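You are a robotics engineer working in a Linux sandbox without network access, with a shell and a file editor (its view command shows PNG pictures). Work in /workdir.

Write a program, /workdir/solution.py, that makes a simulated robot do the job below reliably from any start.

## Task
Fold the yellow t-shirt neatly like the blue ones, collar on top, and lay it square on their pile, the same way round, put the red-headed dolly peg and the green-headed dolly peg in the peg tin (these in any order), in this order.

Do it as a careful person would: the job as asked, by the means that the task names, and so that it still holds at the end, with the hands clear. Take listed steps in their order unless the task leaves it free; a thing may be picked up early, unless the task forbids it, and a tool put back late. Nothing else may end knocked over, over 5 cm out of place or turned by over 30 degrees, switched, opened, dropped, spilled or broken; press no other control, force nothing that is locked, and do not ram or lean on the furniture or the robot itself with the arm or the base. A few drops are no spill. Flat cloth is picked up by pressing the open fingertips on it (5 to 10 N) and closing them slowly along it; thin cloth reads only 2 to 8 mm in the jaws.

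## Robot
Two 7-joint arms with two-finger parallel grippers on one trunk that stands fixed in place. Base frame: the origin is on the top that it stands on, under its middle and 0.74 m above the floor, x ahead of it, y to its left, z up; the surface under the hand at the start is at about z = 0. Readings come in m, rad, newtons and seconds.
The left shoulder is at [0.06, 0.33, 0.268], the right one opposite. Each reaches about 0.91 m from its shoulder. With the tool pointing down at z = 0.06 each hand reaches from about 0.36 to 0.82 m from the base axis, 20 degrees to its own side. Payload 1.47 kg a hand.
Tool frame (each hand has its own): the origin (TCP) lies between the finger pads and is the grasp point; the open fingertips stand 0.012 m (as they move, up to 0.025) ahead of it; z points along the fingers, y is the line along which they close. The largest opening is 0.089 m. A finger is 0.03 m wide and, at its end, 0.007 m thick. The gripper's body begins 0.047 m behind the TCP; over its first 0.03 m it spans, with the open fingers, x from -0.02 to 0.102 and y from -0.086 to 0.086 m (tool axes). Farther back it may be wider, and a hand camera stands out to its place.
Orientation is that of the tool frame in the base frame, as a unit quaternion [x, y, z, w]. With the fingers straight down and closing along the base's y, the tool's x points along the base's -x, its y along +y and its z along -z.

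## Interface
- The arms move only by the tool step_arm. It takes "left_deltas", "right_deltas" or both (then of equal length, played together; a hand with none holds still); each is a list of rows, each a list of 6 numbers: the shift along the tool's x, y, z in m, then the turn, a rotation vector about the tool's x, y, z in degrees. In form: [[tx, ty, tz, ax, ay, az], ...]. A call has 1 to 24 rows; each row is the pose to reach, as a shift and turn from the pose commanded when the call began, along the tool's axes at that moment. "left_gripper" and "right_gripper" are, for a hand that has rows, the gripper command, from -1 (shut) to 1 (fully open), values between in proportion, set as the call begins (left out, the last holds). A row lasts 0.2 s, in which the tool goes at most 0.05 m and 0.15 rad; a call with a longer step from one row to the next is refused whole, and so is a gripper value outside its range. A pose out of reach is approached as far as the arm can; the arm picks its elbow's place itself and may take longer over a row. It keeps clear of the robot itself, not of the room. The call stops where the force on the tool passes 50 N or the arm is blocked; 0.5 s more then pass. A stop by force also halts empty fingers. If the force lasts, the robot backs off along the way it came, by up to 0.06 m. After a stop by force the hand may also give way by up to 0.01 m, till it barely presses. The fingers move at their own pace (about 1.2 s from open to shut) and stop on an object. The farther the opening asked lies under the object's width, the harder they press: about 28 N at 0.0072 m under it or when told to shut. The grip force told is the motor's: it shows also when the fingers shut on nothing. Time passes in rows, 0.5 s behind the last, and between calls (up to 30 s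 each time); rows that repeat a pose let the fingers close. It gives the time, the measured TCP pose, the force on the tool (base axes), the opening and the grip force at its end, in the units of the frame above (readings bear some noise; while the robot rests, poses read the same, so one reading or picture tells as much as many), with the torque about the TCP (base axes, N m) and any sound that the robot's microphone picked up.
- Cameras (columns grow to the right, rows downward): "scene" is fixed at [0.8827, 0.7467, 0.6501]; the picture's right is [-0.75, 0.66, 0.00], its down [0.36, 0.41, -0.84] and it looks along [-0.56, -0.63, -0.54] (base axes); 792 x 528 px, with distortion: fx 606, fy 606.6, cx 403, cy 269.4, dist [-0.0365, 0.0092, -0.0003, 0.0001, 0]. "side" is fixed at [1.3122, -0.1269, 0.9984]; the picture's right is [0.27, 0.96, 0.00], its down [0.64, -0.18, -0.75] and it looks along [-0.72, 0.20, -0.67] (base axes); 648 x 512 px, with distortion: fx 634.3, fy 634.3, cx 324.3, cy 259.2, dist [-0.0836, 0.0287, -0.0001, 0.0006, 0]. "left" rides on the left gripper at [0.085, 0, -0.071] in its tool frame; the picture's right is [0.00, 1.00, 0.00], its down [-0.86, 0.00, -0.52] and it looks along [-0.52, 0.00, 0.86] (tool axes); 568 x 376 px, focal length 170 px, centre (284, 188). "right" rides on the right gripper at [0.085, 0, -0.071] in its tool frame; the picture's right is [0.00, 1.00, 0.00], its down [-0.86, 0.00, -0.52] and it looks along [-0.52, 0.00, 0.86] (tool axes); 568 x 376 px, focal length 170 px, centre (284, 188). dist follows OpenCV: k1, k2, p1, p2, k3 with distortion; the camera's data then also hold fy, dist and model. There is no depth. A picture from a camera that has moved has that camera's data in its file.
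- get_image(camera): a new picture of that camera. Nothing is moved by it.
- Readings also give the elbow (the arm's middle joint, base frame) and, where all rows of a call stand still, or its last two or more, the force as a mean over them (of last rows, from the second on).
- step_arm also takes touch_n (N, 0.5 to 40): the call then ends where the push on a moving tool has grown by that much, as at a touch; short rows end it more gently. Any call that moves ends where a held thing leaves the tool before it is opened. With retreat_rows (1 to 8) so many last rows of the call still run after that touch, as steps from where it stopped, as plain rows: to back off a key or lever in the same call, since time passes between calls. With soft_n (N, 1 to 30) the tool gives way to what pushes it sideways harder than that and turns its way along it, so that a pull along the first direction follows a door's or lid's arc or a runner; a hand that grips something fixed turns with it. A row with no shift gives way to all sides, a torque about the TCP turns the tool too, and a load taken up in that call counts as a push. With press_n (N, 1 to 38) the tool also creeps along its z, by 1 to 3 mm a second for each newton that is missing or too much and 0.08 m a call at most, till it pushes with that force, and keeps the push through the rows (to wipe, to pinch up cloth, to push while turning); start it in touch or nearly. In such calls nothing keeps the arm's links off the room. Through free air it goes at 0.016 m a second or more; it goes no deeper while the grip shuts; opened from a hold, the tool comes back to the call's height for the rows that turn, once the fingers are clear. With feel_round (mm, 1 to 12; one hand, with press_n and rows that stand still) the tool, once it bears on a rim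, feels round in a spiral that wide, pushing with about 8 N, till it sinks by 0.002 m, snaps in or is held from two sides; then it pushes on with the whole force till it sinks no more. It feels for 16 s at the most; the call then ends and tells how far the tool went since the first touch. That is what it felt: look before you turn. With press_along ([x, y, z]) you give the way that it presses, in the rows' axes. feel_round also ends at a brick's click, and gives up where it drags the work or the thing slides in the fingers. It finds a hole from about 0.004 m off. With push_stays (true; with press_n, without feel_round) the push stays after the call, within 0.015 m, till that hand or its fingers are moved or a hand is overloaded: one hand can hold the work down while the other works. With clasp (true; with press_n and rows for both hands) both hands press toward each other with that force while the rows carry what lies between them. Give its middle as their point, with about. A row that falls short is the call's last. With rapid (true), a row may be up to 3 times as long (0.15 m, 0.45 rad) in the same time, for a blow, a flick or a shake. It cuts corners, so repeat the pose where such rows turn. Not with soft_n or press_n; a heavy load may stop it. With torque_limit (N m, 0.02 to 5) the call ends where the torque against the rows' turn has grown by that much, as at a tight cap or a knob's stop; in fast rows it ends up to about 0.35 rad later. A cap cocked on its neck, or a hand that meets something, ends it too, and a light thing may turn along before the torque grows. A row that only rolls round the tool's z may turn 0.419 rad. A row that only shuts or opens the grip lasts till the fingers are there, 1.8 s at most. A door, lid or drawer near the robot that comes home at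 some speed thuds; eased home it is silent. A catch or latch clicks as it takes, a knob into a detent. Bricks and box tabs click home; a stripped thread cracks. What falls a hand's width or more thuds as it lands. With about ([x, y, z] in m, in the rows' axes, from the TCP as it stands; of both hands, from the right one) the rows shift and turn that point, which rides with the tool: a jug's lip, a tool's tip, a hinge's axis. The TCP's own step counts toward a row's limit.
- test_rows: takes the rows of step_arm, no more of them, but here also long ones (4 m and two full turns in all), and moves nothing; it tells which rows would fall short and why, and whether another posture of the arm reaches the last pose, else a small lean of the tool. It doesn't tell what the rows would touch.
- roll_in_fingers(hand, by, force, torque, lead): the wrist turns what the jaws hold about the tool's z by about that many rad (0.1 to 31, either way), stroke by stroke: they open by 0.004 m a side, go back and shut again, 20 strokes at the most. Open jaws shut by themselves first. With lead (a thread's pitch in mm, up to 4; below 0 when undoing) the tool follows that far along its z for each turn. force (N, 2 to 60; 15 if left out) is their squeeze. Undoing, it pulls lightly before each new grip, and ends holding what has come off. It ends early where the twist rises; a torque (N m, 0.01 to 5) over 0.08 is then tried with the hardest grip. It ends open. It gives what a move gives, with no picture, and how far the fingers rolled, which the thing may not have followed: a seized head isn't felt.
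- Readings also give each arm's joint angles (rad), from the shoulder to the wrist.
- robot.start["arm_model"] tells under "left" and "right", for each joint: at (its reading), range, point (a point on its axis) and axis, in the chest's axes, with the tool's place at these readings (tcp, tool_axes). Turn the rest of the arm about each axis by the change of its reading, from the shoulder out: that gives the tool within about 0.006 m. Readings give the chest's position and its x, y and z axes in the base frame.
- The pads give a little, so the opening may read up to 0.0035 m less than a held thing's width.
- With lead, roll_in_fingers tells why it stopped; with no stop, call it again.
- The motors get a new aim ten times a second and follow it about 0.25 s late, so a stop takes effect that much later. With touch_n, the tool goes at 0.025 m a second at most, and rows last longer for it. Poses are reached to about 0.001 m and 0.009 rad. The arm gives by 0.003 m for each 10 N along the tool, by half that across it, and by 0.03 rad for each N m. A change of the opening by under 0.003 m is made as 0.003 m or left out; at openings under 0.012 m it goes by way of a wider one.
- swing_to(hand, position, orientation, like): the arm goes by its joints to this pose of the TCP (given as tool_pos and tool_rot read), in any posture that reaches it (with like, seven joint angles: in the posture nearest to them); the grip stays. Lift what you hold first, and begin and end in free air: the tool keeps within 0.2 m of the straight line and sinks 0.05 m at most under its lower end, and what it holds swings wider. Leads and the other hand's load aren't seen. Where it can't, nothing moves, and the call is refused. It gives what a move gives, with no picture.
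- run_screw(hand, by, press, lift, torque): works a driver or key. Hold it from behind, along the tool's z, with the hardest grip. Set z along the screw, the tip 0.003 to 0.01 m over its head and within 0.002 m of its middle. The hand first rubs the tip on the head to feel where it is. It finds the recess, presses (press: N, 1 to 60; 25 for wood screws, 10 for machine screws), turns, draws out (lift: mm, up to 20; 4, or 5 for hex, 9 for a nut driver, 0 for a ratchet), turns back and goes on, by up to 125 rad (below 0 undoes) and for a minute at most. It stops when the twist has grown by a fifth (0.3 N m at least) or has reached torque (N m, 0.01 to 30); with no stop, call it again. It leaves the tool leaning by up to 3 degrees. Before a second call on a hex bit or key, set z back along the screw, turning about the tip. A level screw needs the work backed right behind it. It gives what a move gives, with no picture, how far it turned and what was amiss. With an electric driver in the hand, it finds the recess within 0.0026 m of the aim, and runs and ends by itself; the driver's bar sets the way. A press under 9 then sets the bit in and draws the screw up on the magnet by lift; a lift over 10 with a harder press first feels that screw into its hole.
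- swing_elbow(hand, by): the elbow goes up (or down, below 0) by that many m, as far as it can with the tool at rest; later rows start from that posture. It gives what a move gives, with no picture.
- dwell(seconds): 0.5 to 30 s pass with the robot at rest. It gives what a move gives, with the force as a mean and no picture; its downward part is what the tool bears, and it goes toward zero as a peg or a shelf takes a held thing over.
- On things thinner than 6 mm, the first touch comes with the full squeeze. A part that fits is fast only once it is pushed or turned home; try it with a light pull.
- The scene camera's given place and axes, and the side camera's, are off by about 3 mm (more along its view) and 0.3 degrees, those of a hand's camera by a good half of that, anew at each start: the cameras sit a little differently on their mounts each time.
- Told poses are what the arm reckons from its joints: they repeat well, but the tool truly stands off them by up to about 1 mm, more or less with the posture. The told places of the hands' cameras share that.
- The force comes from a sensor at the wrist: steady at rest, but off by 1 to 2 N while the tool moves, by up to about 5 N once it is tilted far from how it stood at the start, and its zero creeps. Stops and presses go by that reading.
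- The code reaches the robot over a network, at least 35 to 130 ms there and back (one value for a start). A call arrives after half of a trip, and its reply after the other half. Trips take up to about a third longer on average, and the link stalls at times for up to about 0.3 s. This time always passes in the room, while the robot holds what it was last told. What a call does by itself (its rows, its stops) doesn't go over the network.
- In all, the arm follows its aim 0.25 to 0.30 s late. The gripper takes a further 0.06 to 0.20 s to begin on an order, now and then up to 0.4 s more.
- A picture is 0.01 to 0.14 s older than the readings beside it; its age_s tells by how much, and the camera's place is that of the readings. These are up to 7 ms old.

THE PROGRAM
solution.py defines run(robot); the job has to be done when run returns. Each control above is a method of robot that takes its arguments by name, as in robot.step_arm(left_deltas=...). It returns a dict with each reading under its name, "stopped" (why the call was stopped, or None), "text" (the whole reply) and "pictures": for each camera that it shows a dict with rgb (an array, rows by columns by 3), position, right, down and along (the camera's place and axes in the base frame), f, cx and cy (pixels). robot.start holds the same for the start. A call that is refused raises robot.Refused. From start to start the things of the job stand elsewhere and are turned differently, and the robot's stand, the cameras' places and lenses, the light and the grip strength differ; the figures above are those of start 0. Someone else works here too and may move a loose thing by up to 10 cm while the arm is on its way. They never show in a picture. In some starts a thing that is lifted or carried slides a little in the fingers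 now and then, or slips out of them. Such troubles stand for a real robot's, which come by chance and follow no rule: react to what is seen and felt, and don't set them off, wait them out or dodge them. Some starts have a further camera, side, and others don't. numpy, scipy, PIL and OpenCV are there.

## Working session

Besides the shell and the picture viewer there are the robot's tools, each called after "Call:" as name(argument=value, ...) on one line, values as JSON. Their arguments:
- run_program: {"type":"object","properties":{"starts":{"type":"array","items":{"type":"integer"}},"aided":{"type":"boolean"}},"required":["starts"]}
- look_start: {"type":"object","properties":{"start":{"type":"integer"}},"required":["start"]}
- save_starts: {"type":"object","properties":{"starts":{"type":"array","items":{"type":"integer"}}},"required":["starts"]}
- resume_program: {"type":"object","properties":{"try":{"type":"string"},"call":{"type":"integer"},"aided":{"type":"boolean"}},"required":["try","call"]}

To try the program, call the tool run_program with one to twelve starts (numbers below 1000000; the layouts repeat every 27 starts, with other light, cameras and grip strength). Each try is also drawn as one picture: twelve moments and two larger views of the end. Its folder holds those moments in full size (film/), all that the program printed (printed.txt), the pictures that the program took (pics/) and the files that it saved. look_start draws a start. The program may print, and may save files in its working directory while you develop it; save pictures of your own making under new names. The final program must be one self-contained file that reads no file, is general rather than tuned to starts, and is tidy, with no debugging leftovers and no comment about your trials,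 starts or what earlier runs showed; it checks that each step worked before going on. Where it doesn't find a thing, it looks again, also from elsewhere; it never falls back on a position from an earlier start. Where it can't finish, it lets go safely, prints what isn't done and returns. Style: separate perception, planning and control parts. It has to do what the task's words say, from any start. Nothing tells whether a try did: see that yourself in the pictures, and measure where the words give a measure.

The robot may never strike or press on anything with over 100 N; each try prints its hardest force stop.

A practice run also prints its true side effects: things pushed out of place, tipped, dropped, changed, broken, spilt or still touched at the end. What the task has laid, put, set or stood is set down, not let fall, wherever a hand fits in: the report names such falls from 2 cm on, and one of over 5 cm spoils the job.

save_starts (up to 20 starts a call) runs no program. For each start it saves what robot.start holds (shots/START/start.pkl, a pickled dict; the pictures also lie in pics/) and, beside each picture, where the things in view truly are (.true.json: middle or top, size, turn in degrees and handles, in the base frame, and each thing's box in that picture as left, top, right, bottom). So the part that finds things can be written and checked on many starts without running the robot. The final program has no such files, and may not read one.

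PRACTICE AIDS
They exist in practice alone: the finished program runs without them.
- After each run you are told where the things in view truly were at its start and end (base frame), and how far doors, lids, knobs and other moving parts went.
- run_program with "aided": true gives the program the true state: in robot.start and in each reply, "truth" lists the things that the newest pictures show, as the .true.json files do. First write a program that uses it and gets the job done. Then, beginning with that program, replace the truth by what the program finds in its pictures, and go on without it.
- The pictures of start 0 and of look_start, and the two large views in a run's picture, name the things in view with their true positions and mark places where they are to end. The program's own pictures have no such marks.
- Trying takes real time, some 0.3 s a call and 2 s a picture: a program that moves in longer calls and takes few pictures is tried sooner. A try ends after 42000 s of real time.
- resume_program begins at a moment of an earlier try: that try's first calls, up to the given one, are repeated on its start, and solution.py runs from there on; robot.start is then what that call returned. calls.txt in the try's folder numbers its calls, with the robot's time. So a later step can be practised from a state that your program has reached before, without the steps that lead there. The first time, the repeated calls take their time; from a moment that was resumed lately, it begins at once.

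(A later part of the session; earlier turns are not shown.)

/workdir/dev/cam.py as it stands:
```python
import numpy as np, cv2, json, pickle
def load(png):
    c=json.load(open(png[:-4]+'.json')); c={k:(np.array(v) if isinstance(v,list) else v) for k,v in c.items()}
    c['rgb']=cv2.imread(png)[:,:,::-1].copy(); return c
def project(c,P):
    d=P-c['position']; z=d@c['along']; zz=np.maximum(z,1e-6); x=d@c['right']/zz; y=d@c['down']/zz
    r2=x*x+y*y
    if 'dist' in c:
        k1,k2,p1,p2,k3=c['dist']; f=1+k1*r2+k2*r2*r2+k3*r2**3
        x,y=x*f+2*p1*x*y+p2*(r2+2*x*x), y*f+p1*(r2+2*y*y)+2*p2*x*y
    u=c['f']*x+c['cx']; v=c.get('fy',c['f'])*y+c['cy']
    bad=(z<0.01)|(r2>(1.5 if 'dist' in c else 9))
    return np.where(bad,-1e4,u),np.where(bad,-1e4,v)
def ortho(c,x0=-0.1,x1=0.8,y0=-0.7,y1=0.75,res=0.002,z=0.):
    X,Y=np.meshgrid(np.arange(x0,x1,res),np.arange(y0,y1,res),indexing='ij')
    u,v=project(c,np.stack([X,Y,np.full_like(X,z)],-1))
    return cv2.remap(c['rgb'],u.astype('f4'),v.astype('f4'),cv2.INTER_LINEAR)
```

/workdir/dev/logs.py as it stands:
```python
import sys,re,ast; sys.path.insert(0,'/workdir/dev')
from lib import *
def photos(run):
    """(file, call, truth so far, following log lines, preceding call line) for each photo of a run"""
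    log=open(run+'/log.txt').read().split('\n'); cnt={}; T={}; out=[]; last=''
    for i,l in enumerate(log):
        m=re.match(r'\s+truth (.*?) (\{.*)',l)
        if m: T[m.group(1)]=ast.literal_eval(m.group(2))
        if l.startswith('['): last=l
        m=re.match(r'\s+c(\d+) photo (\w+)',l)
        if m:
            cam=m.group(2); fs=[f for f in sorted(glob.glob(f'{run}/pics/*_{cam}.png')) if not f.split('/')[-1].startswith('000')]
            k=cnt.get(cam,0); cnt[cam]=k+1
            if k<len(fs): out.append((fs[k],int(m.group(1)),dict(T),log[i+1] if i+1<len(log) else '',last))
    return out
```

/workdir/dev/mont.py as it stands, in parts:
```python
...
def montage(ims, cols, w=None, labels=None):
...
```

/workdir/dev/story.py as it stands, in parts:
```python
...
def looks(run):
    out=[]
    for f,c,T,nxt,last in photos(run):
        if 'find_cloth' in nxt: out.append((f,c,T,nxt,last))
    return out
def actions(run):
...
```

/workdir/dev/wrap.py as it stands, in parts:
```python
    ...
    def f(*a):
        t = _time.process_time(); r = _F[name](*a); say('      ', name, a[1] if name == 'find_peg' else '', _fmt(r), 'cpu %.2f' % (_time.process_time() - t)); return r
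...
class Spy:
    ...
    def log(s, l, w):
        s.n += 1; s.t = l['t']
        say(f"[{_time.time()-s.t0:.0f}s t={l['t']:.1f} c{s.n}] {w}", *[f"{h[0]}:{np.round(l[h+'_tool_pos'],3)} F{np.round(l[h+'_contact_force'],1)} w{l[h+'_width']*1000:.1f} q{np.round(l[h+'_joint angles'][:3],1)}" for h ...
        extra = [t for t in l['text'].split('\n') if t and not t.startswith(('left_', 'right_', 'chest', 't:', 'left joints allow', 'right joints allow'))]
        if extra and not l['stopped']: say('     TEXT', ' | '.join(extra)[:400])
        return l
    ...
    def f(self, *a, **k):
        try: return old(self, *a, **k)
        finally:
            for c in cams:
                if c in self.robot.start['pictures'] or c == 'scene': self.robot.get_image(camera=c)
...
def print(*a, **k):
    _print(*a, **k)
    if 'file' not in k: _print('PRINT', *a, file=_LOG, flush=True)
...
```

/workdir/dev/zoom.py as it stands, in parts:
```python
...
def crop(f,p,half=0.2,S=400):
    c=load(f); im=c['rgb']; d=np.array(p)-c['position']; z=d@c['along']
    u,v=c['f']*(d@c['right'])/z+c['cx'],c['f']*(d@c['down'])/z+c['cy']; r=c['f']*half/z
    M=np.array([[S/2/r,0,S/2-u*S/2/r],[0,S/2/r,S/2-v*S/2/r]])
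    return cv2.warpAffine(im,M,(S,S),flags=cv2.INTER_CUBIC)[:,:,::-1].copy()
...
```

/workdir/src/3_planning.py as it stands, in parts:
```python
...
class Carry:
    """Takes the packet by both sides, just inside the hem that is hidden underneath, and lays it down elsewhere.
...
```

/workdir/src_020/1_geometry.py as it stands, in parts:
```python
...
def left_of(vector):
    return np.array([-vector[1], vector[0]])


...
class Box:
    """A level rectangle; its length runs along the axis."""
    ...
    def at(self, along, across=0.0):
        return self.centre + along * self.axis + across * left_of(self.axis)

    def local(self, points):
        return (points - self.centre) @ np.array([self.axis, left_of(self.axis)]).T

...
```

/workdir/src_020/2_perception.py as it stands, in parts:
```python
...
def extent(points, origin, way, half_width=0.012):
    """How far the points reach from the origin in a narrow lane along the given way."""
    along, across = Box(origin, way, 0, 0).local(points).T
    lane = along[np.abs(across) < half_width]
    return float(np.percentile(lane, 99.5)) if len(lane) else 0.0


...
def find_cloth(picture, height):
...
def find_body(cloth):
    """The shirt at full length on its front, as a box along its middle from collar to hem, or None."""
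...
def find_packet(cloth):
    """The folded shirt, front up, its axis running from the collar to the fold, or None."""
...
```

View /workdir/tmp/a.png

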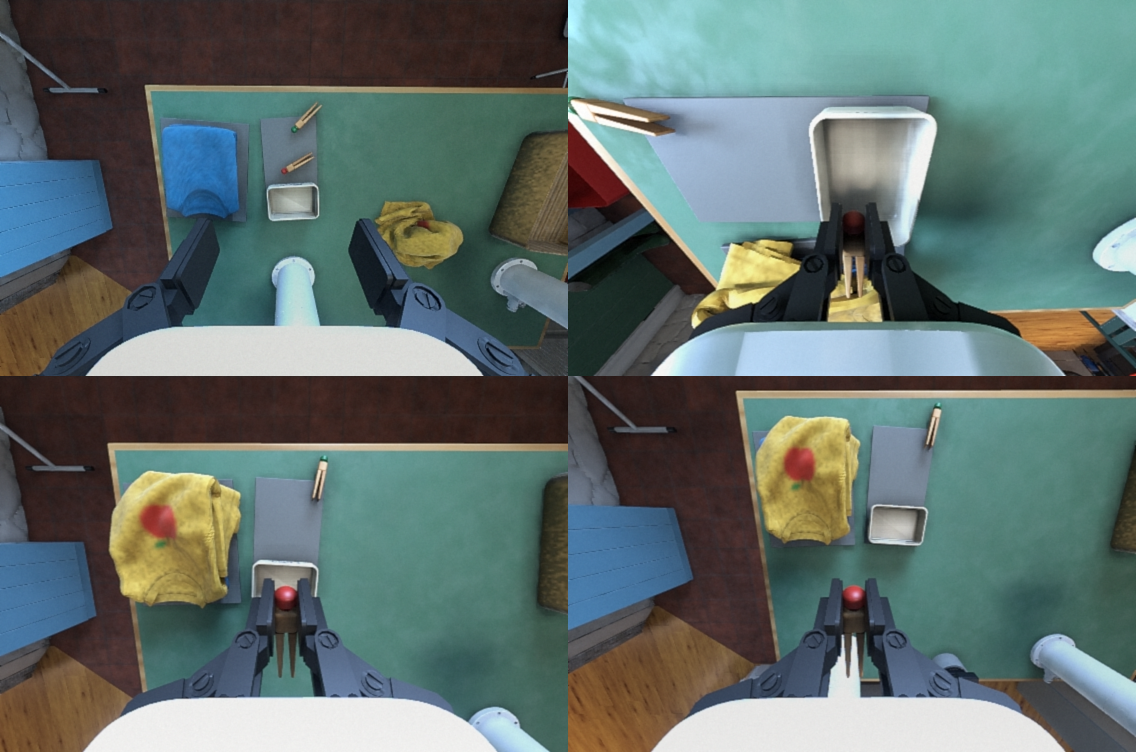

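```bash
cd /workdir && cat dev/hemgrip.py; python3 dev/hemgrip.py 020; python3 dev/hemgrip.py 021; cat dev/strips.py; cat dev/zoom.py; cat dev/seq.py
```

```text
import sys; sys.path.insert(0,'/workdir/dev')
from story import *
runs=sorted(glob.glob(f'/workdir/runs/{sys.argv[1]}_*'),key=lambda r:int(r.split('start')[1]))
for run in runs:
    A=actions(run); n=run.split('start')[1]; L=looks(run); P=photos(run)
    cs=[c for a,c,_ in A if a=='bring_to_pile']
    if not cs: continue
    f,c,T,*_=[x for x in L if x[1]<cs[-1]][-1]; cl=find_cloth(load(f),0.01); p=find_packet(cl); C=Carry(cl,p)
    F=Box(p.at(p.length/2),-p.axis,0,0); t=T['yellow t-shirt']
    line=[l for l in open(run+'/log.txt') if 'pinch_edges l:' in l][-1]
    g=np.array([np.array(s.split(),float) for s in re.findall(r'[lr]:\[([^\]]*)\]',line)])[:,:2]
    up=[q for q in P if q[1]>cs[-1] and q[0].endswith('scene.png')]
    hs=[x for x in L if x[1]<[c for a,c,_ in A if a=='fold_in_half'][0]][-1]; b=find_body(find_cloth(load(hs[0]),0.005))
    print(n,f'body {b.length:.3f} L {p.length:.3f} W {p.width:.3f} top {C.top:.3f} hang {C.hang:.3f} grips',F.local(g).round(3).tolist(),'hem',F.local(np.array(t['own_corners'])[:2,:2]).round(3).tolist(),'neck %.3f'%F.local(np.array(t['neck'][:2]))[0],'lifted z',[q[2] for q in up[0][2]['yellow t-shirt']['own_corners'][:2]] if up else '',re.findall(r' w([\d.]+)',line))
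81 body 0.429 L 0.219 W 0.185 top 0.225 hang 0.161 grips [[0.16, -0.063], [0.16, 0.066]] hem [[0.181, -0.001], [0.182, -0.034]] neck 0.213 lifted z [0.19, 0.19] ['7.2', '6.8']
86 body 0.418 L 0.209 W 0.184 top 0.224 hang 0.162 grips [[0.158, -0.062], [0.158, 0.064]] hem [[0.181, 0.031], [0.183, -0.049]] neck 0.211 lifted z [0.19, 0.187] ['10.4', '7.2']
90 body 0.421 L 0.218 W 0.167 top 0.229 hang 0.157 grips [[0.155, -0.053], [0.155, 0.056]] hem [[0.186, 0.012], [0.178, -0.023]] neck 0.216 lifted z [0.186, 0.183] ['7.6', '7.1']
92 body 0.420 L 0.219 W 0.186 top 0.241 hang 0.145 grips [[0.146, -0.06], [0.144, 0.071]] hem [[0.171, 0.042], [0.164, -0.081]] neck 0.229 lifted z [0.179, 0.217] ['7.7', '8.4']
96 body 0.422 L 0.209 W 0.185 top 0.220 hang 0.166 grips [[0.166, -0.063], [0.164, 0.065]] hem [[0.181, 0.032], [0.177, -0.007]] neck 0.209 lifted z [0.188, 0.193] ['6.0', '7.1']
98 body 0.425 L 0.206 W 0.182 top 0.218 hang 0.168 grips [[0.168, -0.062], [0.164, 0.063]] hem [[0.185, -0.001], [0.178, -0.023]] neck 0.202 lifted z [0.008, 0.16] ['7.9', '5.8']
99 body 0.430 L 0.224 W 0.174 top 0.232 hang 0.154 grips [[0.153, -0.06], [0.151, 0.061]] hem [[0.175, 0.012], [0.18, -0.037]] neck 0.220 lifted z [0.187, 0.191] ['6.7', '7.8']
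101 body 0.423 L 0.215 W 0.178 top 0.223 hang 0.163 grips [[0.164, -0.057], [0.16, 0.06]] hem [[0.185, 0.03], [0.174, -0.015]] neck 0.207 lifted z [0.188, 0.185] ['7.6', '6.5']
103 body 0.420 L 0.207 W 0.175 top 0.216 hang 0.170 grips [[0.17, -0.059], [0.166, 0.058]] hem [[0.196, 0.021], [0.185, -0.025]] neck 0.205 lifted z [0.191, 0.194] ['8.3', '7.3']
105 body 0.427 L 0.214 W 0.193 top 0.226 hang 0.160 grips [[0.158, -0.066], [0.157, 0.068]] hem [[0.172, 0.023], [0.184, -0.032]] neck 0.214 lifted z [0.195, 0.194] ['6.4', '8.4']
106 body 0.422 L 0.217 W 0.190 top 0.226 hang 0.160 grips [[0.159, -0.069], [0.159, 0.067]] hem [[0.178, 0.019], [0.173, -0.03]] neck 0.214 lifted z [0.186, 0.187] ['7.7', '8.0']
110 body 0.427 L 0.217 W 0.190 top 0.224 hang 0.162 grips [[0.161, -0.067], [0.16, 0.068]] hem [[0.176, 0.029], [0.176, -0.021]] neck 0.214 lifted z [0.19, 0.189] ['7.9', '7.2']
111 body 0.428 L 0.216 W 0.202 top 0.228 hang 0.158 grips [[0.159, -0.077], [0.157, 0.078]] hem [[0.177, 0.033], [0.173, -0.04]] neck 0.217 lifted z [0.002, 0.166] ['6.5', '5.9']
114 body 0.423 L 0.219 W 0.189 top 0.231 hang 0.155 grips [[0.157, -0.066], [0.153, 0.069]] hem [[0.176, 0.026], [0.163, -0.009]] neck 0.219 lifted z [0.185, 0.183] ['7.2', '7.6']
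115 body 0.424 L 0.210 W 0.201 top 0.217 hang 0.169 grips [[0.171, -0.071], [0.167, 0.074]] hem [[0.182, 0.024], [0.185, -0.031]] neck 0.205 lifted z [0.194, 0.192] ['6.1', '7.5']
116 body 0.423 L 0.208 W 0.181 top 0.219 hang 0.167 grips [[0.167, -0.064], [0.167, 0.062]] hem [[0.188, 0.036], [0.182, -0.005]] neck 0.202 lifted z [0.188, 0.189] ['5.9', '7.3']
117 body 0.427 L 0.210 W 0.192 top 0.223 hang 0.163 grips [[0.161, -0.069], [0.161, 0.066]] hem [[0.177, 0.037], [0.185, -0.062]] neck 0.209 lifted z [0.194, 0.194] ['7.5', '8.1']
121 body 0.424 L 0.217 W 0.188 top 0.228 hang 0.158 grips [[0.16, -0.066], [0.157, 0.069]] hem [[0.183, 0.039], [0.179, -0.024]] neck 0.220 lifted z [0.19, 0.188] ['7.3', '9.2']
122 body 0.424 L 0.219 W 0.190 top 0.232 hang 0.154 grips [[0.155, -0.069], [0.152, 0.074]] hem [[0.179, 0.036], [0.177, -0.013]] neck 0.219 lifted z [0.165, 0.001] ['4.7', '7.5']
124 body 0.417 L 0.221 W 0.179 top 0.230 hang 0.156 grips [[0.157, -0.058], [0.155, 0.065]] hem [[0.179, 0.009], [0.168, -0.021]] neck 0.219 lifted z [0.189, 0.186] ['7.3', '7.3']
126 body 0.420 L 0.220 W 0.187 top 0.228 hang 0.158 grips [[0.158, -0.067], [0.158, 0.069]] hem [[0.178, 0.034], [0.171, -0.028]] neck 0.221 lifted z [0.188, 0.192] ['7.6', '6.8']
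131 body 0.426 L 0.216 W 0.180 top 0.225 hang 0.161 grips [[0.16, -0.063], [0.159, 0.064]] hem [[0.184, 0.035], [0.178, -0.016]] neck 0.211 lifted z [0.191, 0.192] ['6.9', '7.6']
"""strips.py RUN: views before/after side folds"""
import sys; sys.path.insert(0,'/workdir/dev')
from story import *
runs=sorted(glob.glob(f'/workdir/runs/{sys.argv[1]}_*'),key=lambda r:int(r.split('start')[1]))
if sys.argv[3:]: runs=[r for r in runs if r.split('start')[1] in sys.argv[3:]]
ims=[];lab=[]
for run in runs:
    A=actions(run); n=run.split('start')[1]; L=looks(run)
    ch=[c for a,c,_ in A if a=='fold_in_half']
    ch=ch or [999]
    pre=[x for x in L if x[1]<ch[0]]; post=[x for x in L if x[1]>ch[0]]
    for k in map(int,sys.argv[2].split(',')):
        f,c,T,nxt,last=(pre[k] if k<0 else post[k])
        t=T['yellow t-shirt']['centre']; y=t[1]
        im=ortho(load(f),0.08,0.62,y-0.2,y+0.2,res=0.0015,z=0.006)[:,:,::-1].copy()
        ims.append(im); lab.append(f'{n} c{c}')
cv2.imwrite('/workdir/tmp/a.png',montage(ims,6,None,lab))
"""zoom.py RUN_START:pic,pic ... : crops round the pile"""
import sys; sys.path.insert(0,'/workdir/dev')
from story import *
def crop(f,p,half=0.2,S=400):
    c=load(f); im=c['rgb']; d=np.array(p)-c['position']; z=d@c['along']
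    u,v=c['f']*(d@c['right'])/z+c['cx'],c['f']*(d@c['down'])/z+c['cy']; r=c['f']*half/z
    M=np.array([[S/2/r,0,S/2-u*S/2/r],[0,S/2/r,S/2-v*S/2/r]])
    return cv2.warpAffine(im,M,(S,S),flags=cv2.INTER_CUBIC)[:,:,::-1].copy()
if __name__=='__main__':
    ims=[];lab=[]
    for a in sys.argv[2:]:
        run,ps=a.split(':'); n=int(run.split('start')[1]); t=T_of(n%27)['folded blue t-shirt']['centre']
        for q in ps.split(','):
            f=glob.glob(f'/workdir/runs/{run}/pics/{int(q):03d}_*.png')[0]
            ims.append(crop(f,[t[0],t[1],0.12])); lab.append(f'{n} {q}')
    cv2.imwrite('/workdir/tmp/a.png',montage(ims,int(sys.argv[1]),None,lab))
"""seq.py RUN [cols]: all pictures of a run, cropped round the shirt"""
import sys; sys.path.insert(0,'/workdir/dev')
from zoom import *
run='/workdir/runs/'+sys.argv[1]; ims=[];lab=[]
skip=sys.argv[3].split(',') if sys.argv[3:] else []
for f,c,T,nxt,last in photos(run):
    if any(s in f for s in skip) or 'yellow t-shirt' not in T: continue
    t=T['yellow t-shirt']['centre']
    if 'find_cloth' in nxt:
        on=t[2]>0.05; b=T_of(int(run.split('start')[1])%27)['folded blue t-shirt']
        if on: t=b['centre']
        res=0.32/400; im=ortho(load(f),t[0]-0.16,t[0]+0.16,t[1]-0.16,t[1]+0.16,res=res,z=0.062 if on else 0.012)[:400,:400,::-1].copy()
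        if on:
            B=Box(np.zeros(2),direction(b['yaw']-90),0.229,0.189)
            cv2.polylines(im,[np.array([(B.at(i*0.1145,j*0.0945)[::-1]+0.16)/res for i,j in ((1,1),(1,-1),(-1,-1),(-1,1))]).round().astype('i4')],True,(255,255,255),1)
    elif 'left' in f or 'right' in f: im=cv2.resize(cv2.imread(f)[:,96:472],(400,400))
    else: im=crop(f,t,0.18)
    ims.append(im); lab.append(f'c{c} '+f.split('/')[-1])
cv2.imwrite('/workdir/tmp/a.png',montage(ims,int(sys.argv[2]) if sys.argv[2:] else 5,None,lab))
```

```bash
cd /workdir && for s in 020_start98 021_start111 021_start122 021_start114 021_start117; do echo == $s; grep -A1 "pinch_edges\|carry_to_pile" runs/$s/log.txt | grep -v "^--" | cut -c1-330 | head -7; done
```

```text
== 020_start98
[4190s t=137.8 c69] bring_to_pile/carry_to_pile/pinch_edges/press l:[ 0.345 -0.043  0.035] F[-0.5 -0.2  0.3] w44.6 q[-1.  -1.   1.8] r:[ 0.366 -0.195  0.034] F[-0.1 -0.2 -0.1] w45.4 q[ 1.7 -0.2 -1.4] 
[4236s t=139.1 c70] bring_to_pile/carry_to_pile/pinch_edges/press/stay l:[ 0.346 -0.044  0.03 ] F[-1.3  0.3  2.8] w44.6 q[-1.  -1.   1.8] r:[ 0.366 -0.195  0.029] F[-0.4  0.2  2.9] w45.7 q[ 1.9 -0.2 -1.6] 
[4291s t=140.3 c71] bring_to_pile/carry_to_pile/pinch_edges/press/stay l:[ 0.346 -0.045  0.028] F[-1.3  0.2  4.7] w45.4 q[-1.  -1.   1.8] r:[ 0.367 -0.195  0.028] F[-1.   0.   5.1] w45.7 q[ 1.9 -0.2 -1.6] 
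[4412s t=142.3 c72] bring_to_pile/carry_to_pile/pinch_edges l:[ 0.348 -0.057  0.032] F[-0.2 -1.1 10.3] w7.9 q[-1.  -1.   1.8] r:[ 0.368 -0.181  0.03 ] F[-2.3  3.4 16.7] w5.8 q[ 2.  -0.2 -1.6] 
[4519s t=144.5 c73] bring_to_pile/carry_to_pile/f/carry_cloth l:[ 0.416 -0.046  0.223] F[-0.7 -2.8 -0.8] w7.2 q[-1.1 -0.8  1.5] r:[ 0.43  -0.176  0.227] F[-0.3  2.7 -0.8] w5.0 q[ 1.4 -0.4 -0.9] 
     truth yellow t-shirt {'centre': [0.45, -0.09, 0.14], 'corners': [[0.379, -0.025, 0.023], [0.397, -0.187, 0.223], [0.47, -0.182, 0.163], [0.515, -0.005, 0.094]], 'own_corners': [[0.368, -0.063, 0.008], [0.401, -0.063, 0.16], [0.457, -0.022, 0.168], [0.441, -0.151, 0.104]], 'neck': [0.389, -0.116, 0.194], 'lies_open': 0.15, '
[4721s t=149.0 c75] bring_to_pile/carry_to_pile/f/carry_cloth l:[0.564 0.475 0.228] F[-0.5 -2.9 -0.5] w7.2 q[-2.4 -0.6  1.8] r:[0.561 0.336 0.219] F[-0.2  2.3  0. ] w5.0 q[ 1.2  1.1 -0.7] 
== 021_start111
[3825s t=165.2 c88] bring_to_pile/carry_to_pile/pinch_edges/press l:[0.374 0.046 0.034] F[-0.2 -0.1 -0.1] w44.8 q[-1.6 -0.3  2.3] r:[ 0.368 -0.137  0.034] F[ 0.1 -0.1  0.1] w44.8 q[0.1 0.  0.4] 
[3892s t=166.4 c89] bring_to_pile/carry_to_pile/pinch_edges/press/stay l:[0.373 0.045 0.029] F[-2.   1.7  5.8] w45.1 q[-1.6 -0.3  2.3] r:[ 0.368 -0.136  0.03 ] F[-2.2 -1.5  5.7] w45.1 q[0.1 0.1 0.4] 
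[4037s t=168.4 c90] bring_to_pile/carry_to_pile/pinch_edges l:[0.374 0.032 0.031] F[-0.6 -0.4  7.2] w6.5 q[-1.6 -0.3  2.3] r:[ 0.37  -0.123  0.032] F[-0.4  2.2  9. ] w5.9 q[0.1 0.1 0.4] 
[4125s t=170.4 c91] bring_to_pile/carry_to_pile/f/carry_cloth l:[0.444 0.031 0.224] F[-0.6 -2.  -0.4] w5.9 q[-1.3 -0.   1.9] r:[ 0.439 -0.129  0.223] F[-0.1  1.8 -0.4] w4.9 q[ 0.1 -0.2  0.3] 
     truth yellow t-shirt {'centre': [0.47, -0.033, 0.147], 'corners': [[0.4, -0.133, 0.224], [0.483, -0.141, 0.177], [0.54, 0.054, 0.115], [0.382, 0.03, 0.006]], 'own_corners': [[0.378, 0.022, 0.002], [0.427, 0.021, 0.166], [0.467, -0.014, 0.131], [0.449, -0.117, 0.119]], 'neck': [0.384, -0.044, 0.188], 'lies_open': 0.19, 'top_
[4305s t=174.7 c93] bring_to_pile/carry_to_pile/f/carry_cloth l:[0.575 0.489 0.228] F[ 0.  -1.6 -0.6] w5.9 q[-1.3  0.6  1.2] r:[0.571 0.323 0.221] F[-0.1  1.2 -0.5] w4.9 q[0.8 1.  0.3] 
     truth yellow t-shirt {'centre': [0.602, 0.42, 0.151], 'corners': [[0.466, 0.409, 0.061], [0.615, 0.313, 0.17], [0.668, 0.514, 0.117], [0.533, 0.498, 0.215]], 'own_corners': [[0.466, 0.409, 0.061], [0.558, 0.476, 0.169], [0.601, 0.442, 0.136], [0.591, 0.348, 0.118]], 'neck': [0.522, 0.412, 0.18], 'lies_open': 0.2, 'top_z': 0
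== 021_start122
[4010s t=137.6 c69] bring_to_pile/carry_to_pile/pinch_edges/press l:[0.364 0.019 0.035] F[0.  0.2 0.2] w44.7 q[-1.  -0.9  1.8] r:[ 0.39  -0.151  0.034] F[-0.2  0.6 -0.3] w44.7 q[ 2.2 -0.3 -1.9] 
[4071s t=138.9 c70] bring_to_pile/carry_to_pile/pinch_edges/press/stay l:[0.364 0.018 0.029] F[-0.2 -0.1  1.3] w44.7 q[-1.  -0.9  1.8] r:[ 0.39  -0.15   0.029] F[-2.6 -1.1  5.7] w45.2 q[ 2.3 -0.3 -2. ] 
[4122s t=140.2 c71] bring_to_pile/carry_to_pile/pinch_edges/press/stay l:[0.364 0.018 0.029] F[-1.   1.4  5.5] w44.7 q[-1.  -0.9  1.8] r:[ 0.39  -0.15   0.029] F[-2.6 -0.9  5.5] w45.2 q[ 2.3 -0.3 -2. ] 
[4260s t=142.8 c72] bring_to_pile/carry_to_pile/pinch_edges l:[0.366 0.004 0.03 ] F[-1.2 -0.9  8.3] w4.7 q[-1.  -0.9  1.8] r:[ 0.39  -0.137  0.03 ] F[-1.3  0.5 10.1] w7.5 q[ 2.4 -0.3 -2. ] 
[4356s t=144.8 c73] bring_to_pile/carry_to_pile/f/carry_cloth l:[0.437 0.018 0.224] F[ 0.  -1.4  0. ] w4.7 q[-1.1 -0.8  1.4] r:[ 0.456 -0.127  0.225] F[ 0.   1.9 -1. ] w6.5 q[ 1.7 -0.3 -1.2] 
     truth yellow t-shirt {'centre': [0.474, -0.064, 0.15], 'corners': [[0.365, 0.001, 0.193], [0.396, -0.14, 0.22], [0.569, -0.131, 0.14], [0.481, 0.033, 0.139]], 'own_corners': [[0.427, -0.125, 0.165], [0.415, -0.105, 0.001], [0.457, 0.004, 0.111], [0.475, -0.118, 0.172]], 'neck': [0.381, -0.05, 0.176], 'lies_open': 0.19, 'top
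[4578s t=149.2 c75] bring_to_pile/carry_to_pile/f/carry_cloth l:[0.579 0.477 0.227] F[-0.3 -1.8 -0.2] w4.7 q[-2.5 -0.6  1.9] r:[0.581 0.323 0.219] F[ 0.3  1.4 -1.3] w6.5 q[ 1.2  1.1 -0.8] 
== 021_start114
[4298s t=148.0 c77] bring_to_pile/carry_to_pile/pinch_edges/press l:[0.366 0.035 0.036] F[0.7 0.1 0. ] w45.2 q[-1.1 -0.6  1.9] r:[ 0.392 -0.128  0.034] F[-0.3 -0.3 -0.5] w44.8 q[ 1.5  0.2 -1. ] 
[4341s t=149.2 c78] bring_to_pile/carry_to_pile/pinch_edges/press/stay l:[0.366 0.033 0.03 ] F[0.6 0.6 0.7] w45.2 q[-1.1 -0.6  1.9] r:[ 0.392 -0.127  0.029] F[-2.9 -2.3  5.9] w45.2 q[ 1.5  0.3 -1. ] 
[4393s t=150.5 c79] bring_to_pile/carry_to_pile/pinch_edges/press/stay l:[0.366 0.033 0.029] F[-1.9  1.4  6.7] w45.6 q[-1.1 -0.6  1.9] r:[ 0.392 -0.127  0.029] F[-2.8 -2.1  5.9] w45.2 q[ 1.5  0.3 -1. ] 
[4506s t=152.5 c80] bring_to_pile/carry_to_pile/pinch_edges l:[0.368 0.019 0.031] F[ 0.9 -1.3  7.2] w7.2 q[-1.1 -0.6  1.9] r:[ 0.392 -0.114  0.031] F[-1.3  0.   8.2] w7.6 q[ 1.5  0.3 -0.9] 
[4604s t=154.6 c81] bring_to_pile/carry_to_pile/f/carry_cloth l:[0.438 0.035 0.225] F[ 0.7 -2.4 -0.1] w6.5 q[-1.  -0.6  1.4] r:[ 0.458 -0.105  0.224] F[-0.4  2.3 -1. ] w6.5 q[ 1.7 -0.2 -1.2] 
     truth yellow t-shirt {'centre': [0.476, -0.035, 0.17], 'corners': [[0.365, 0.009, 0.192], [0.4, -0.117, 0.221], [0.536, -0.122, 0.117], [0.5, 0.061, 0.109]], 'own_corners': [[0.43, -0.078, 0.185], [0.436, -0.022, 0.183], [0.472, 0.002, 0.185], [0.487, -0.084, 0.188]], 'neck': [0.386, -0.039, 0.181], 'lies_open': 0.17, 'top_
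[4757s t=158.9 c83] bring_to_pile/carry_to_pile/f/carry_cloth l:[0.418 0.533 0.225] F[ 0.6 -1.8 -0.2] w6.5 q[-1.2 -0.2  0.6] r:[0.42  0.385 0.221] F[-1.2  2.  -1.3] w6.5 q[ 1.4  1.1 -0.7] 
== 021_start117
[3946s t=136.3 c69] bring_to_pile/carry_to_pile/pinch_edges/press l:[0.372 0.044 0.036] F[ 0.1 -0.7  0.1] w45.2 q[-0.3  0.3  1. ] r:[ 0.352 -0.121  0.034] F[ 0.3 -0.2  0. ] w45.5 q[-0.5  0.   1.1] 
[4003s t=137.6 c70] bring_to_pile/carry_to_pile/pinch_edges/press/stay l:[0.372 0.042 0.03 ] F[ 0.4 -0.4  1.2] w45.2 q[-0.3  0.3  0.9] r:[ 0.352 -0.121  0.029] F[ 0.9 -1.2  2.5] w45.5 q[-0.5  0.1  1.1] 
[4066s t=138.8 c71] bring_to_pile/carry_to_pile/pinch_edges/press/stay l:[0.372 0.042 0.029] F[-1.5  1.8  6.9] w45.5 q[-0.3  0.3  0.9] r:[ 0.352 -0.12   0.029] F[-0.4 -1.   5.1] w45.5 q[-0.5  0.1  1.1] 
[4169s t=140.8 c72] bring_to_pile/carry_to_pile/pinch_edges l:[0.372 0.028 0.031] F[-0.1 -2.5  9.5] w7.5 q[-0.2  0.3  0.9] r:[ 0.356 -0.106  0.031] F[0.8 1.2 8.9] w8.1 q[-0.4  0.1  1.1] 
[4278s t=142.8 c73] bring_to_pile/carry_to_pile/f/carry_cloth l:[0.439 0.025 0.224] F[ 0.2 -3.5 -0.1] w7.2 q[-0.4  0.   1. ] r:[ 0.421 -0.12   0.226] F[ 0.6  2.9 -0.2] w7.5 q[-0.5 -0.4  0.9] 
     truth yellow t-shirt {'centre': [0.462, -0.052, 0.164], 'corners': [[0.377, -0.111, 0.206], [0.488, -0.153, 0.115], [0.5, 0.043, 0.099], [0.375, 0.012, 0.2]], 'own_corners': [[0.409, -0.091, 0.194], [0.415, 0.022, 0.194], [0.472, 0.017, 0.166], [0.467, -0.069, 0.165]], 'neck': [0.386, -0.041, 0.194], 'lies_open': 0.15, 'top
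[4505s t=147.1 c75] bring_to_pile/carry_to_pile/f/carry_cloth l:[0.449 0.519 0.227] F[ 0.6 -1.6 -0.4] w7.2 q[-0.8 -0.1  0.3] r:[0.449 0.371 0.22 ] F[0.9 0.8 0.3] w7.5 q[0.8 1.1 0.7] 
```

```bash
cd /workdir && cat > dev/layers.py <<'E'
"""layers.py RUN:START ... : strip, packet before/after spin with grips"""
import sys; sys.path.insert(0,'/workdir/dev')
from zoom import *
ims=[];lab=[]
for a in sys.argv[1:]:
    run='/workdir/runs/%s_start%s'%tuple(a.split(':')); A=actions(run); L=looks(run); P=photos(run)
    ch=[c for a,c,_ in A if a=='fold_in_half'][0]; cs=[c for a,c,_ in A if a=='bring_to_pile'][-1]
    line=[l for l in open(run+'/log.txt') if 'pinch_edges l:' in l][-1]
    g=np.array([np.array(s.split(),float) for s in re.findall(r'[lr]:\[([^\]]*)\]',line)])[:,:2]
    S=[[x for x in L if x[1]<ch][-1],[x for x in L if x[1]>ch][0],[x for x in L if x[1]<cs][-1]]
    t0=S[1][2]['yellow t-shirt']['centre']
    for k,(f,c,T,*_) in enumerate(S):
        t=t0 if k<2 else T['yellow t-shirt']['centre']; res=0.3/360
        im=ortho(load(f),t[0]-0.15,t[0]+0.15,t[1]-0.15,t[1]+0.15,res=res,z=0.008)[:360,:360,::-1].copy()
        px=lambda p:(int((t[1]+0.15-p[1])/res),int((t[0]+0.15-p[0])/res))
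        for q in T['yellow t-shirt']['own_corners'][:2]: cv2.circle(im,px(q),4,(255,0,0),-1)
        if k==2:
            for q in g: cv2.circle(im,px(q),4,(0,0,255),-1)
        ims.append(im); lab.append(f'{a} c{c}')
    up=[q for q in P if q[1]>cs and q[0].endswith('scene.png')][0]
    ims.append(crop(up[0],up[2]['yellow t-shirt']['centre'],0.17,360)); lab.append('lift')
cv2.imwrite('/workdir/tmp/a.png',montage(ims,4,None,lab))
E
grep -n "def ortho" -A14 dev/cam.py; python3 dev/layers.py 020:98 021:111 021:122 021:114; for d in runs/02[01]_start*; do echo -n "$d "; grep "carry_to_pile/f/carry_cloth\|pinch_edges l:" $d/log.txt | head -4 | grep -o " w[0-9.]*" | tr '\n' ' '; echo; done
```

```text
14:def ortho(c,x0=-0.1,x1=0.8,y0=-0.7,y1=0.75,res=0.002,z=0.):
15-    X,Y=np.meshgrid(np.arange(x0,x1,res),np.arange(y0,y1,res),indexing='ij')
16-    u,v=project(c,np.stack([X,Y,np.full_like(X,z)],-1))
17-    return cv2.remap(c['rgb'],u.astype('f4'),v.astype('f4'),cv2.INTER_LINEAR)
runs/020_start101  w7.6  w6.5  w7.2  w6.5  w7.2  w6.5  w7.2  w6.0 
runs/020_start103  w8.3  w7.3  w8.1  w6.8  w8.1  w6.5  w8.1  w6.5 
runs/020_start105  w6.4  w8.4  w5.6  w7.6  w5.6  w7.6  w5.6  w7.6 
runs/020_start106  w7.7  w8.0  w6.8  w7.1  w6.8  w6.8  w6.8  w6.8 
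runs/020_start81  w7.2  w6.8  w6.8  w6.5  w6.8  w6.5  w6.8  w6.5 
runs/020_start86  w10.4  w7.2  w9.7  w6.8  w9.7  w6.8  w9.7  w6.8 
runs/020_start90  w7.6  w7.1  w6.7  w7.1  w6.7  w7.1  w6.7  w6.7 
runs/020_start92  w7.7  w8.4  w7.7  w7.9  w7.2  w7.7  w7.2  w7.7 
runs/020_start96  w6.0  w7.1  w4.8  w7.1  w4.8  w6.9  w4.8  w6.9 
runs/020_start97 
runs/020_start98  w7.9  w5.8  w7.2  w5.0  w7.2  w5.0  w7.2  w5.0 
runs/020_start99  w6.7  w7.8  w6.7  w7.0  w6.3  w6.7  w6.3  w6.7 
runs/021_start110  w7.9  w7.2  w7.2  w6.7  w7.2  w6.5  w7.2  w6.5 
runs/021_start111  w6.5  w5.9  w5.9  w4.9  w5.9  w4.9  w5.9  w4.9 
runs/021_start114  w7.2  w7.6  w6.5  w6.5  w6.5  w6.5  w6.5  w6.5 
runs/021_start115  w6.1  w7.5  w5.4  w6.8  w5.4  w6.5  w5.4  w6.5 
runs/021_start116  w5.9  w7.3  w5.9  w6.8  w5.9  w6.8  w5.9  w6.8 
runs/021_start117  w7.5  w8.1  w7.2  w7.5  w7.2  w7.5  w7.2  w7.5 
runs/021_start119 
runs/021_start121  w7.3  w9.2  w6.7  w8.9  w6.7  w8.4  w6.7  w8.1 
runs/021_start122  w4.7  w7.5  w4.7  w6.5  w4.7  w6.5  w4.7  w6.5 
runs/021_start124  w7.3  w7.3  w7.3  w6.4  w7.3  w6.4  w7.3  w6.4 
runs/021_start126  w7.6  w6.8  w6.8  w6.5  w6.8  w6.5  w6.8  w6.5 
runs/021_start131  w6.9  w7.6  w6.9  w7.6  w6.9  w7.6  w6.9  w7.6 
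```

View /workdir/tmp/a.png

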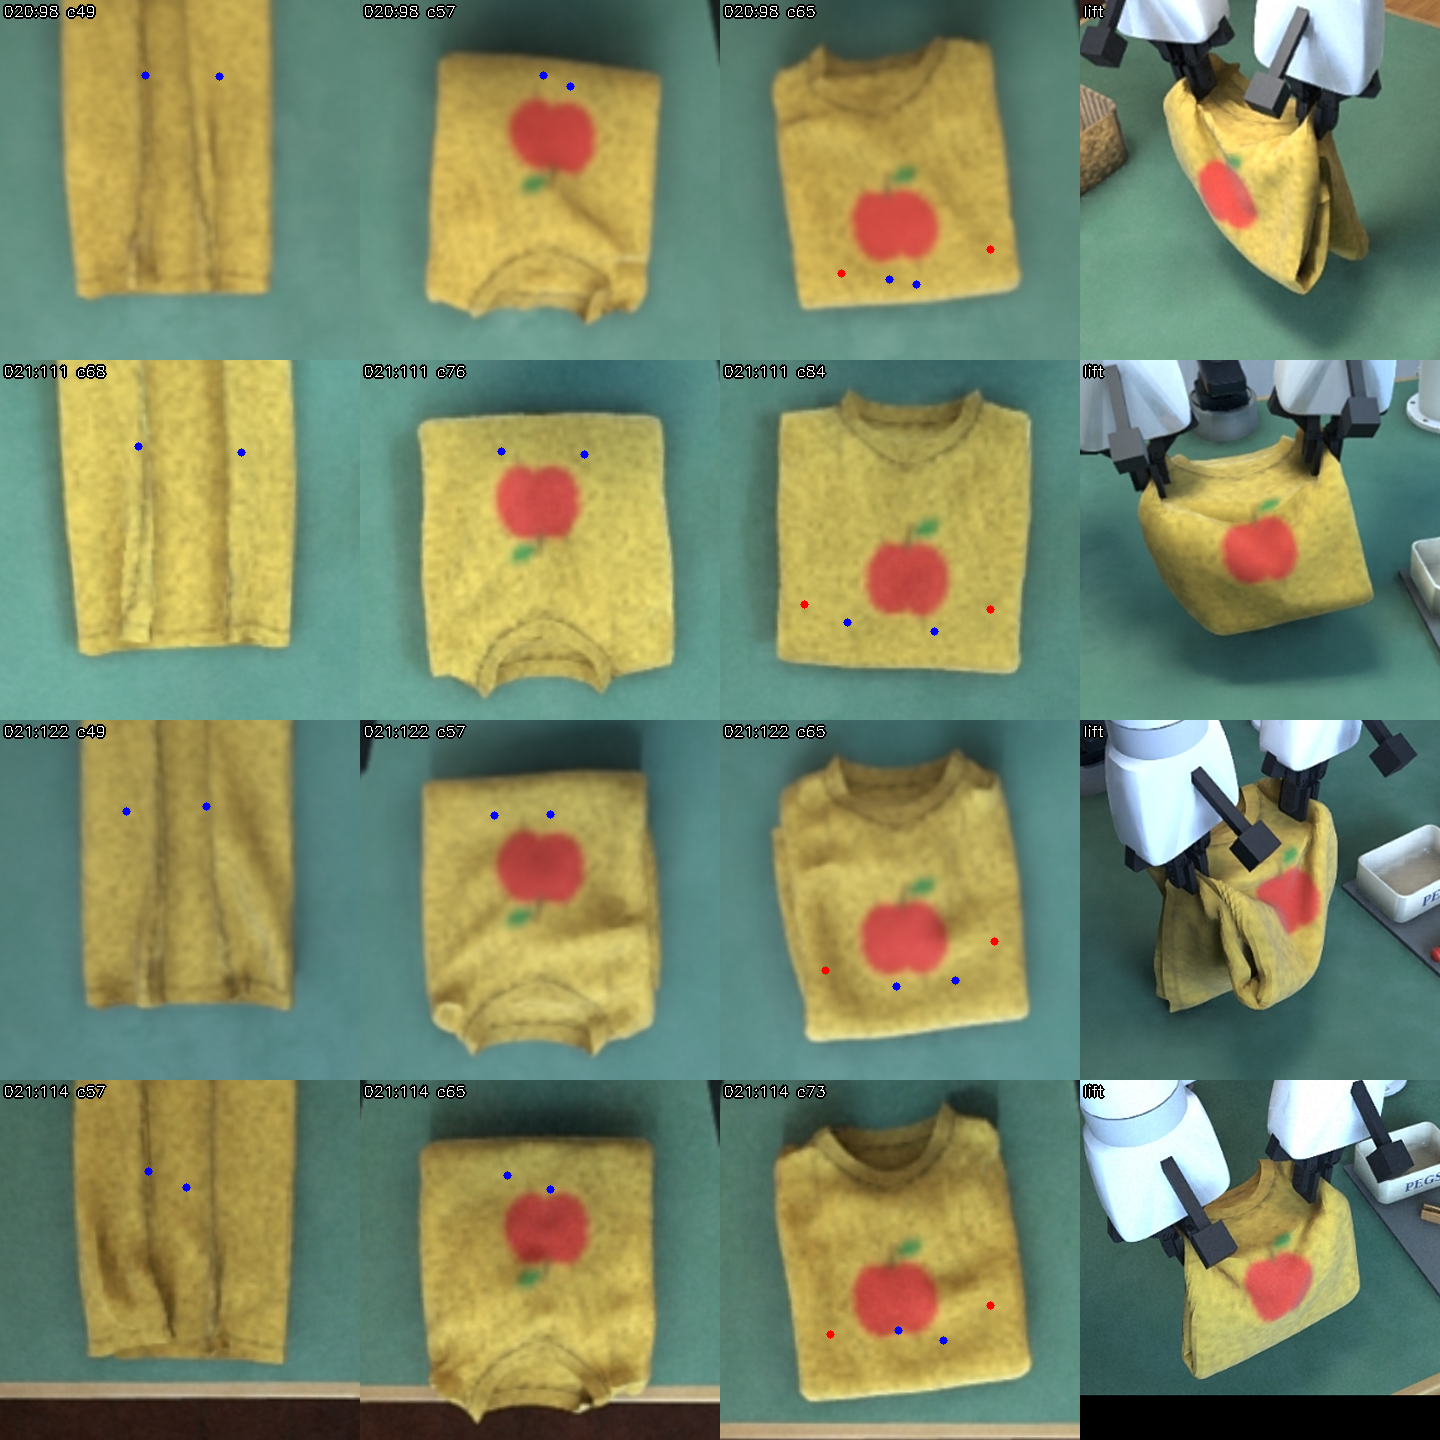

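```bash
cd /workdir && cat > dev/bite.py <<'E'
"""bite.py RUN...: bite on the hidden layer for each hand; estimate from the pictures before/after the half fold"""
import sys; sys.path.insert(0,'/workdir/dev')
from story import *
for R in sys.argv[1:]:
  for run in sorted(glob.glob(f'/workdir/runs/{R}_*'),key=lambda r:int(r.split('start')[1])):
    A=actions(run); n=run.split('start')[1]; L=looks(run); P=photos(run)
    cs=[c for a,c,_ in A if a=='bring_to_pile']
    if not cs: continue
    ch=[c for a,c,_ in A if a=='fold_in_half'][0]
    s0,s1,s2=[x for x in L if x[1]<ch][-1],[x for x in L if x[1]>ch][0],[x for x in L if x[1]<cs[-1]][-1]
    c0=find_cloth(load(s0[0]),0.005); b=find_body(c0); c1=find_cloth(load(s1[0]),0.01); p1=find_packet(c1); c2=find_cloth(load(s2[0]),0.01); p2=find_packet(c2)
    m=b.at(b.length/2-0.022); E=np.array([m+s*extent(c0.points,m,s*left_of(b.axis),0.015)*left_of(b.axis) for s in (1,-1)])
    ms=b.at(0.075-b.length/2); ws=sum(extent(c0.points,ms,s*left_of(b.axis),0.015) for s in (1,-1))
    def fr(T):
        q=np.array(T['yellow t-shirt']['own_corners'])[:2,:2]; return q.mean(0)
    # move the edges with the true hem corners' middle and the packet's axis
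    def moved(T,axis): return Box(fr(T),axis,0,0)
    loc=moved(s0[2],b.axis).local(E)
    E2=np.array([moved(s2[2],-p2.axis).at(*l) for l in loc])
    line=[l for l in open(run+'/log.txt') if 'pinch_edges l:' in l][-1]
    g=np.array([np.array(s.split(),float) for s in re.findall(r'[lr]:\[([^\]]*)\]',line)])[:,:2]
    gy=p2.local(g)[:,1]-np.array([1,-1])*0.025*np.sin(np.radians(13)); ey=p2.local(E2)[::-1,1]
    est=p1.local(E)[::-1,1]
    C=Carry(c2,p2); mid=p2.at(p2.length/2-C.hang); ty=np.array([s*extent(c2.points,mid,s*left_of(p2.axis),0.015) for s in (1,-1)])
    s=np.array([1,-1]); f=lambda a:' '.join('%3.0f'%(1000*v) for v in a)
    print(n.rjust(3),'hemW %.3f shW %.3f topW %.3f'%(np.linalg.norm(E[0]-E[1]),ws,ty[0]-ty[1]),'| top bite',f((ty-gy)*s),'| hem bite',f((ey-gy)*s),'| est',f((est-gy)*s),'| w',*re.findall(r' w([\d.]+)',line))
E
python3 dev/bite.py 020 021
```

```text
 81 hemW 0.166 shW 0.176 topW 0.185 | top bite  35  32 | hem bite  37  12 | est  23  25 | w 7.2 6.8
 86 hemW 0.184 shW 0.166 topW 0.184 | top bite  36  33 | hem bite  30  39 | est  38  32 | w 10.4 7.2
 90 hemW 0.162 shW 0.158 topW 0.168 | top bite  37  33 | hem bite  42  22 | est  29  35 | w 7.6 7.1
 92 hemW 0.181 shW 0.160 topW 0.186 | top bite  34  32 | hem bite  21  40 | est  26  33 | w 7.7 8.4
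 96 hemW 0.168 shW 0.180 topW 0.186 | top bite  36  34 | hem bite  19  32 | est  27  24 | w 6.0 7.1
 98 hemW 0.160 shW 0.174 topW 0.179 | top bite  32  32 | hem bite  40   6 | est  28  17 | w 7.9 5.8
 99 hemW 0.178 shW 0.156 topW 0.177 | top bite  35  33 | hem bite  35  34 | est  38  31 | w 6.7 7.8
101 hemW 0.170 shW 0.168 topW 0.175 | top bite  36  34 | hem bite  44  20 | est  32  33 | w 7.6 6.5
103 hemW 0.166 shW 0.168 topW 0.173 | top bite  34  33 | hem bite  36  24 | est  28  33 | w 8.3 7.3
105 hemW 0.178 shW 0.178 topW 0.192 | top bite  35  34 | hem bite  27  29 | est  35  21 | w 6.4 8.4
106 hemW 0.171 shW 0.180 topW 0.190 | top bite  32  32 | hem bite  21  25 | est  23  23 | w 7.7 8.0
110 hemW 0.177 shW 0.184 topW 0.191 | top bite  35  32 | hem bite  19  34 | est  23  29 | w 7.9 7.2
111 hemW 0.176 shW 0.194 topW 0.206 | top bite  32  31 | hem bite   9  23 | est  21  12 | w 6.5 5.9
114 hemW 0.164 shW 0.182 topW 0.188 | top bite  34  31 | hem bite  19  21 | est  18  22 | w 7.2 7.6
115 hemW 0.174 shW 0.192 topW 0.198 | top bite  33  31 | hem bite  15  26 | est  21  19 | w 6.1 7.5
116 hemW 0.168 shW 0.174 topW 0.176 | top bite  31  31 | hem bite  16  37 | est  19  34 | w 5.9 7.3
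117 hemW 0.194 shW 0.180 topW 0.189 | top bite  33  33 | hem bite  31  39 | est  40  30 | w 7.5 8.1
121 hemW 0.186 shW 0.174 topW 0.187 | top bite  32  30 | hem bite  18  43 | est  26  35 | w 7.3 9.2
122 hemW 0.170 shW 0.179 topW 0.193 | top bite  32  29 | hem bite  14  24 | est  17  21 | w 4.7 7.5
124 hemW 0.166 shW 0.170 topW 0.176 | top bite  35  30 | hem bite  29  25 | est  26  28 | w 7.3 7.3
126 hemW 0.172 shW 0.179 topW 0.189 | top bite  33  31 | hem bite  20  27 | est  24  23 | w 7.6 6.8
131 hemW 0.172 shW 0.172 topW 0.179 | top bite  32  32 | hem bite  16  42 | est  29  28 | w 6.9 7.6
```

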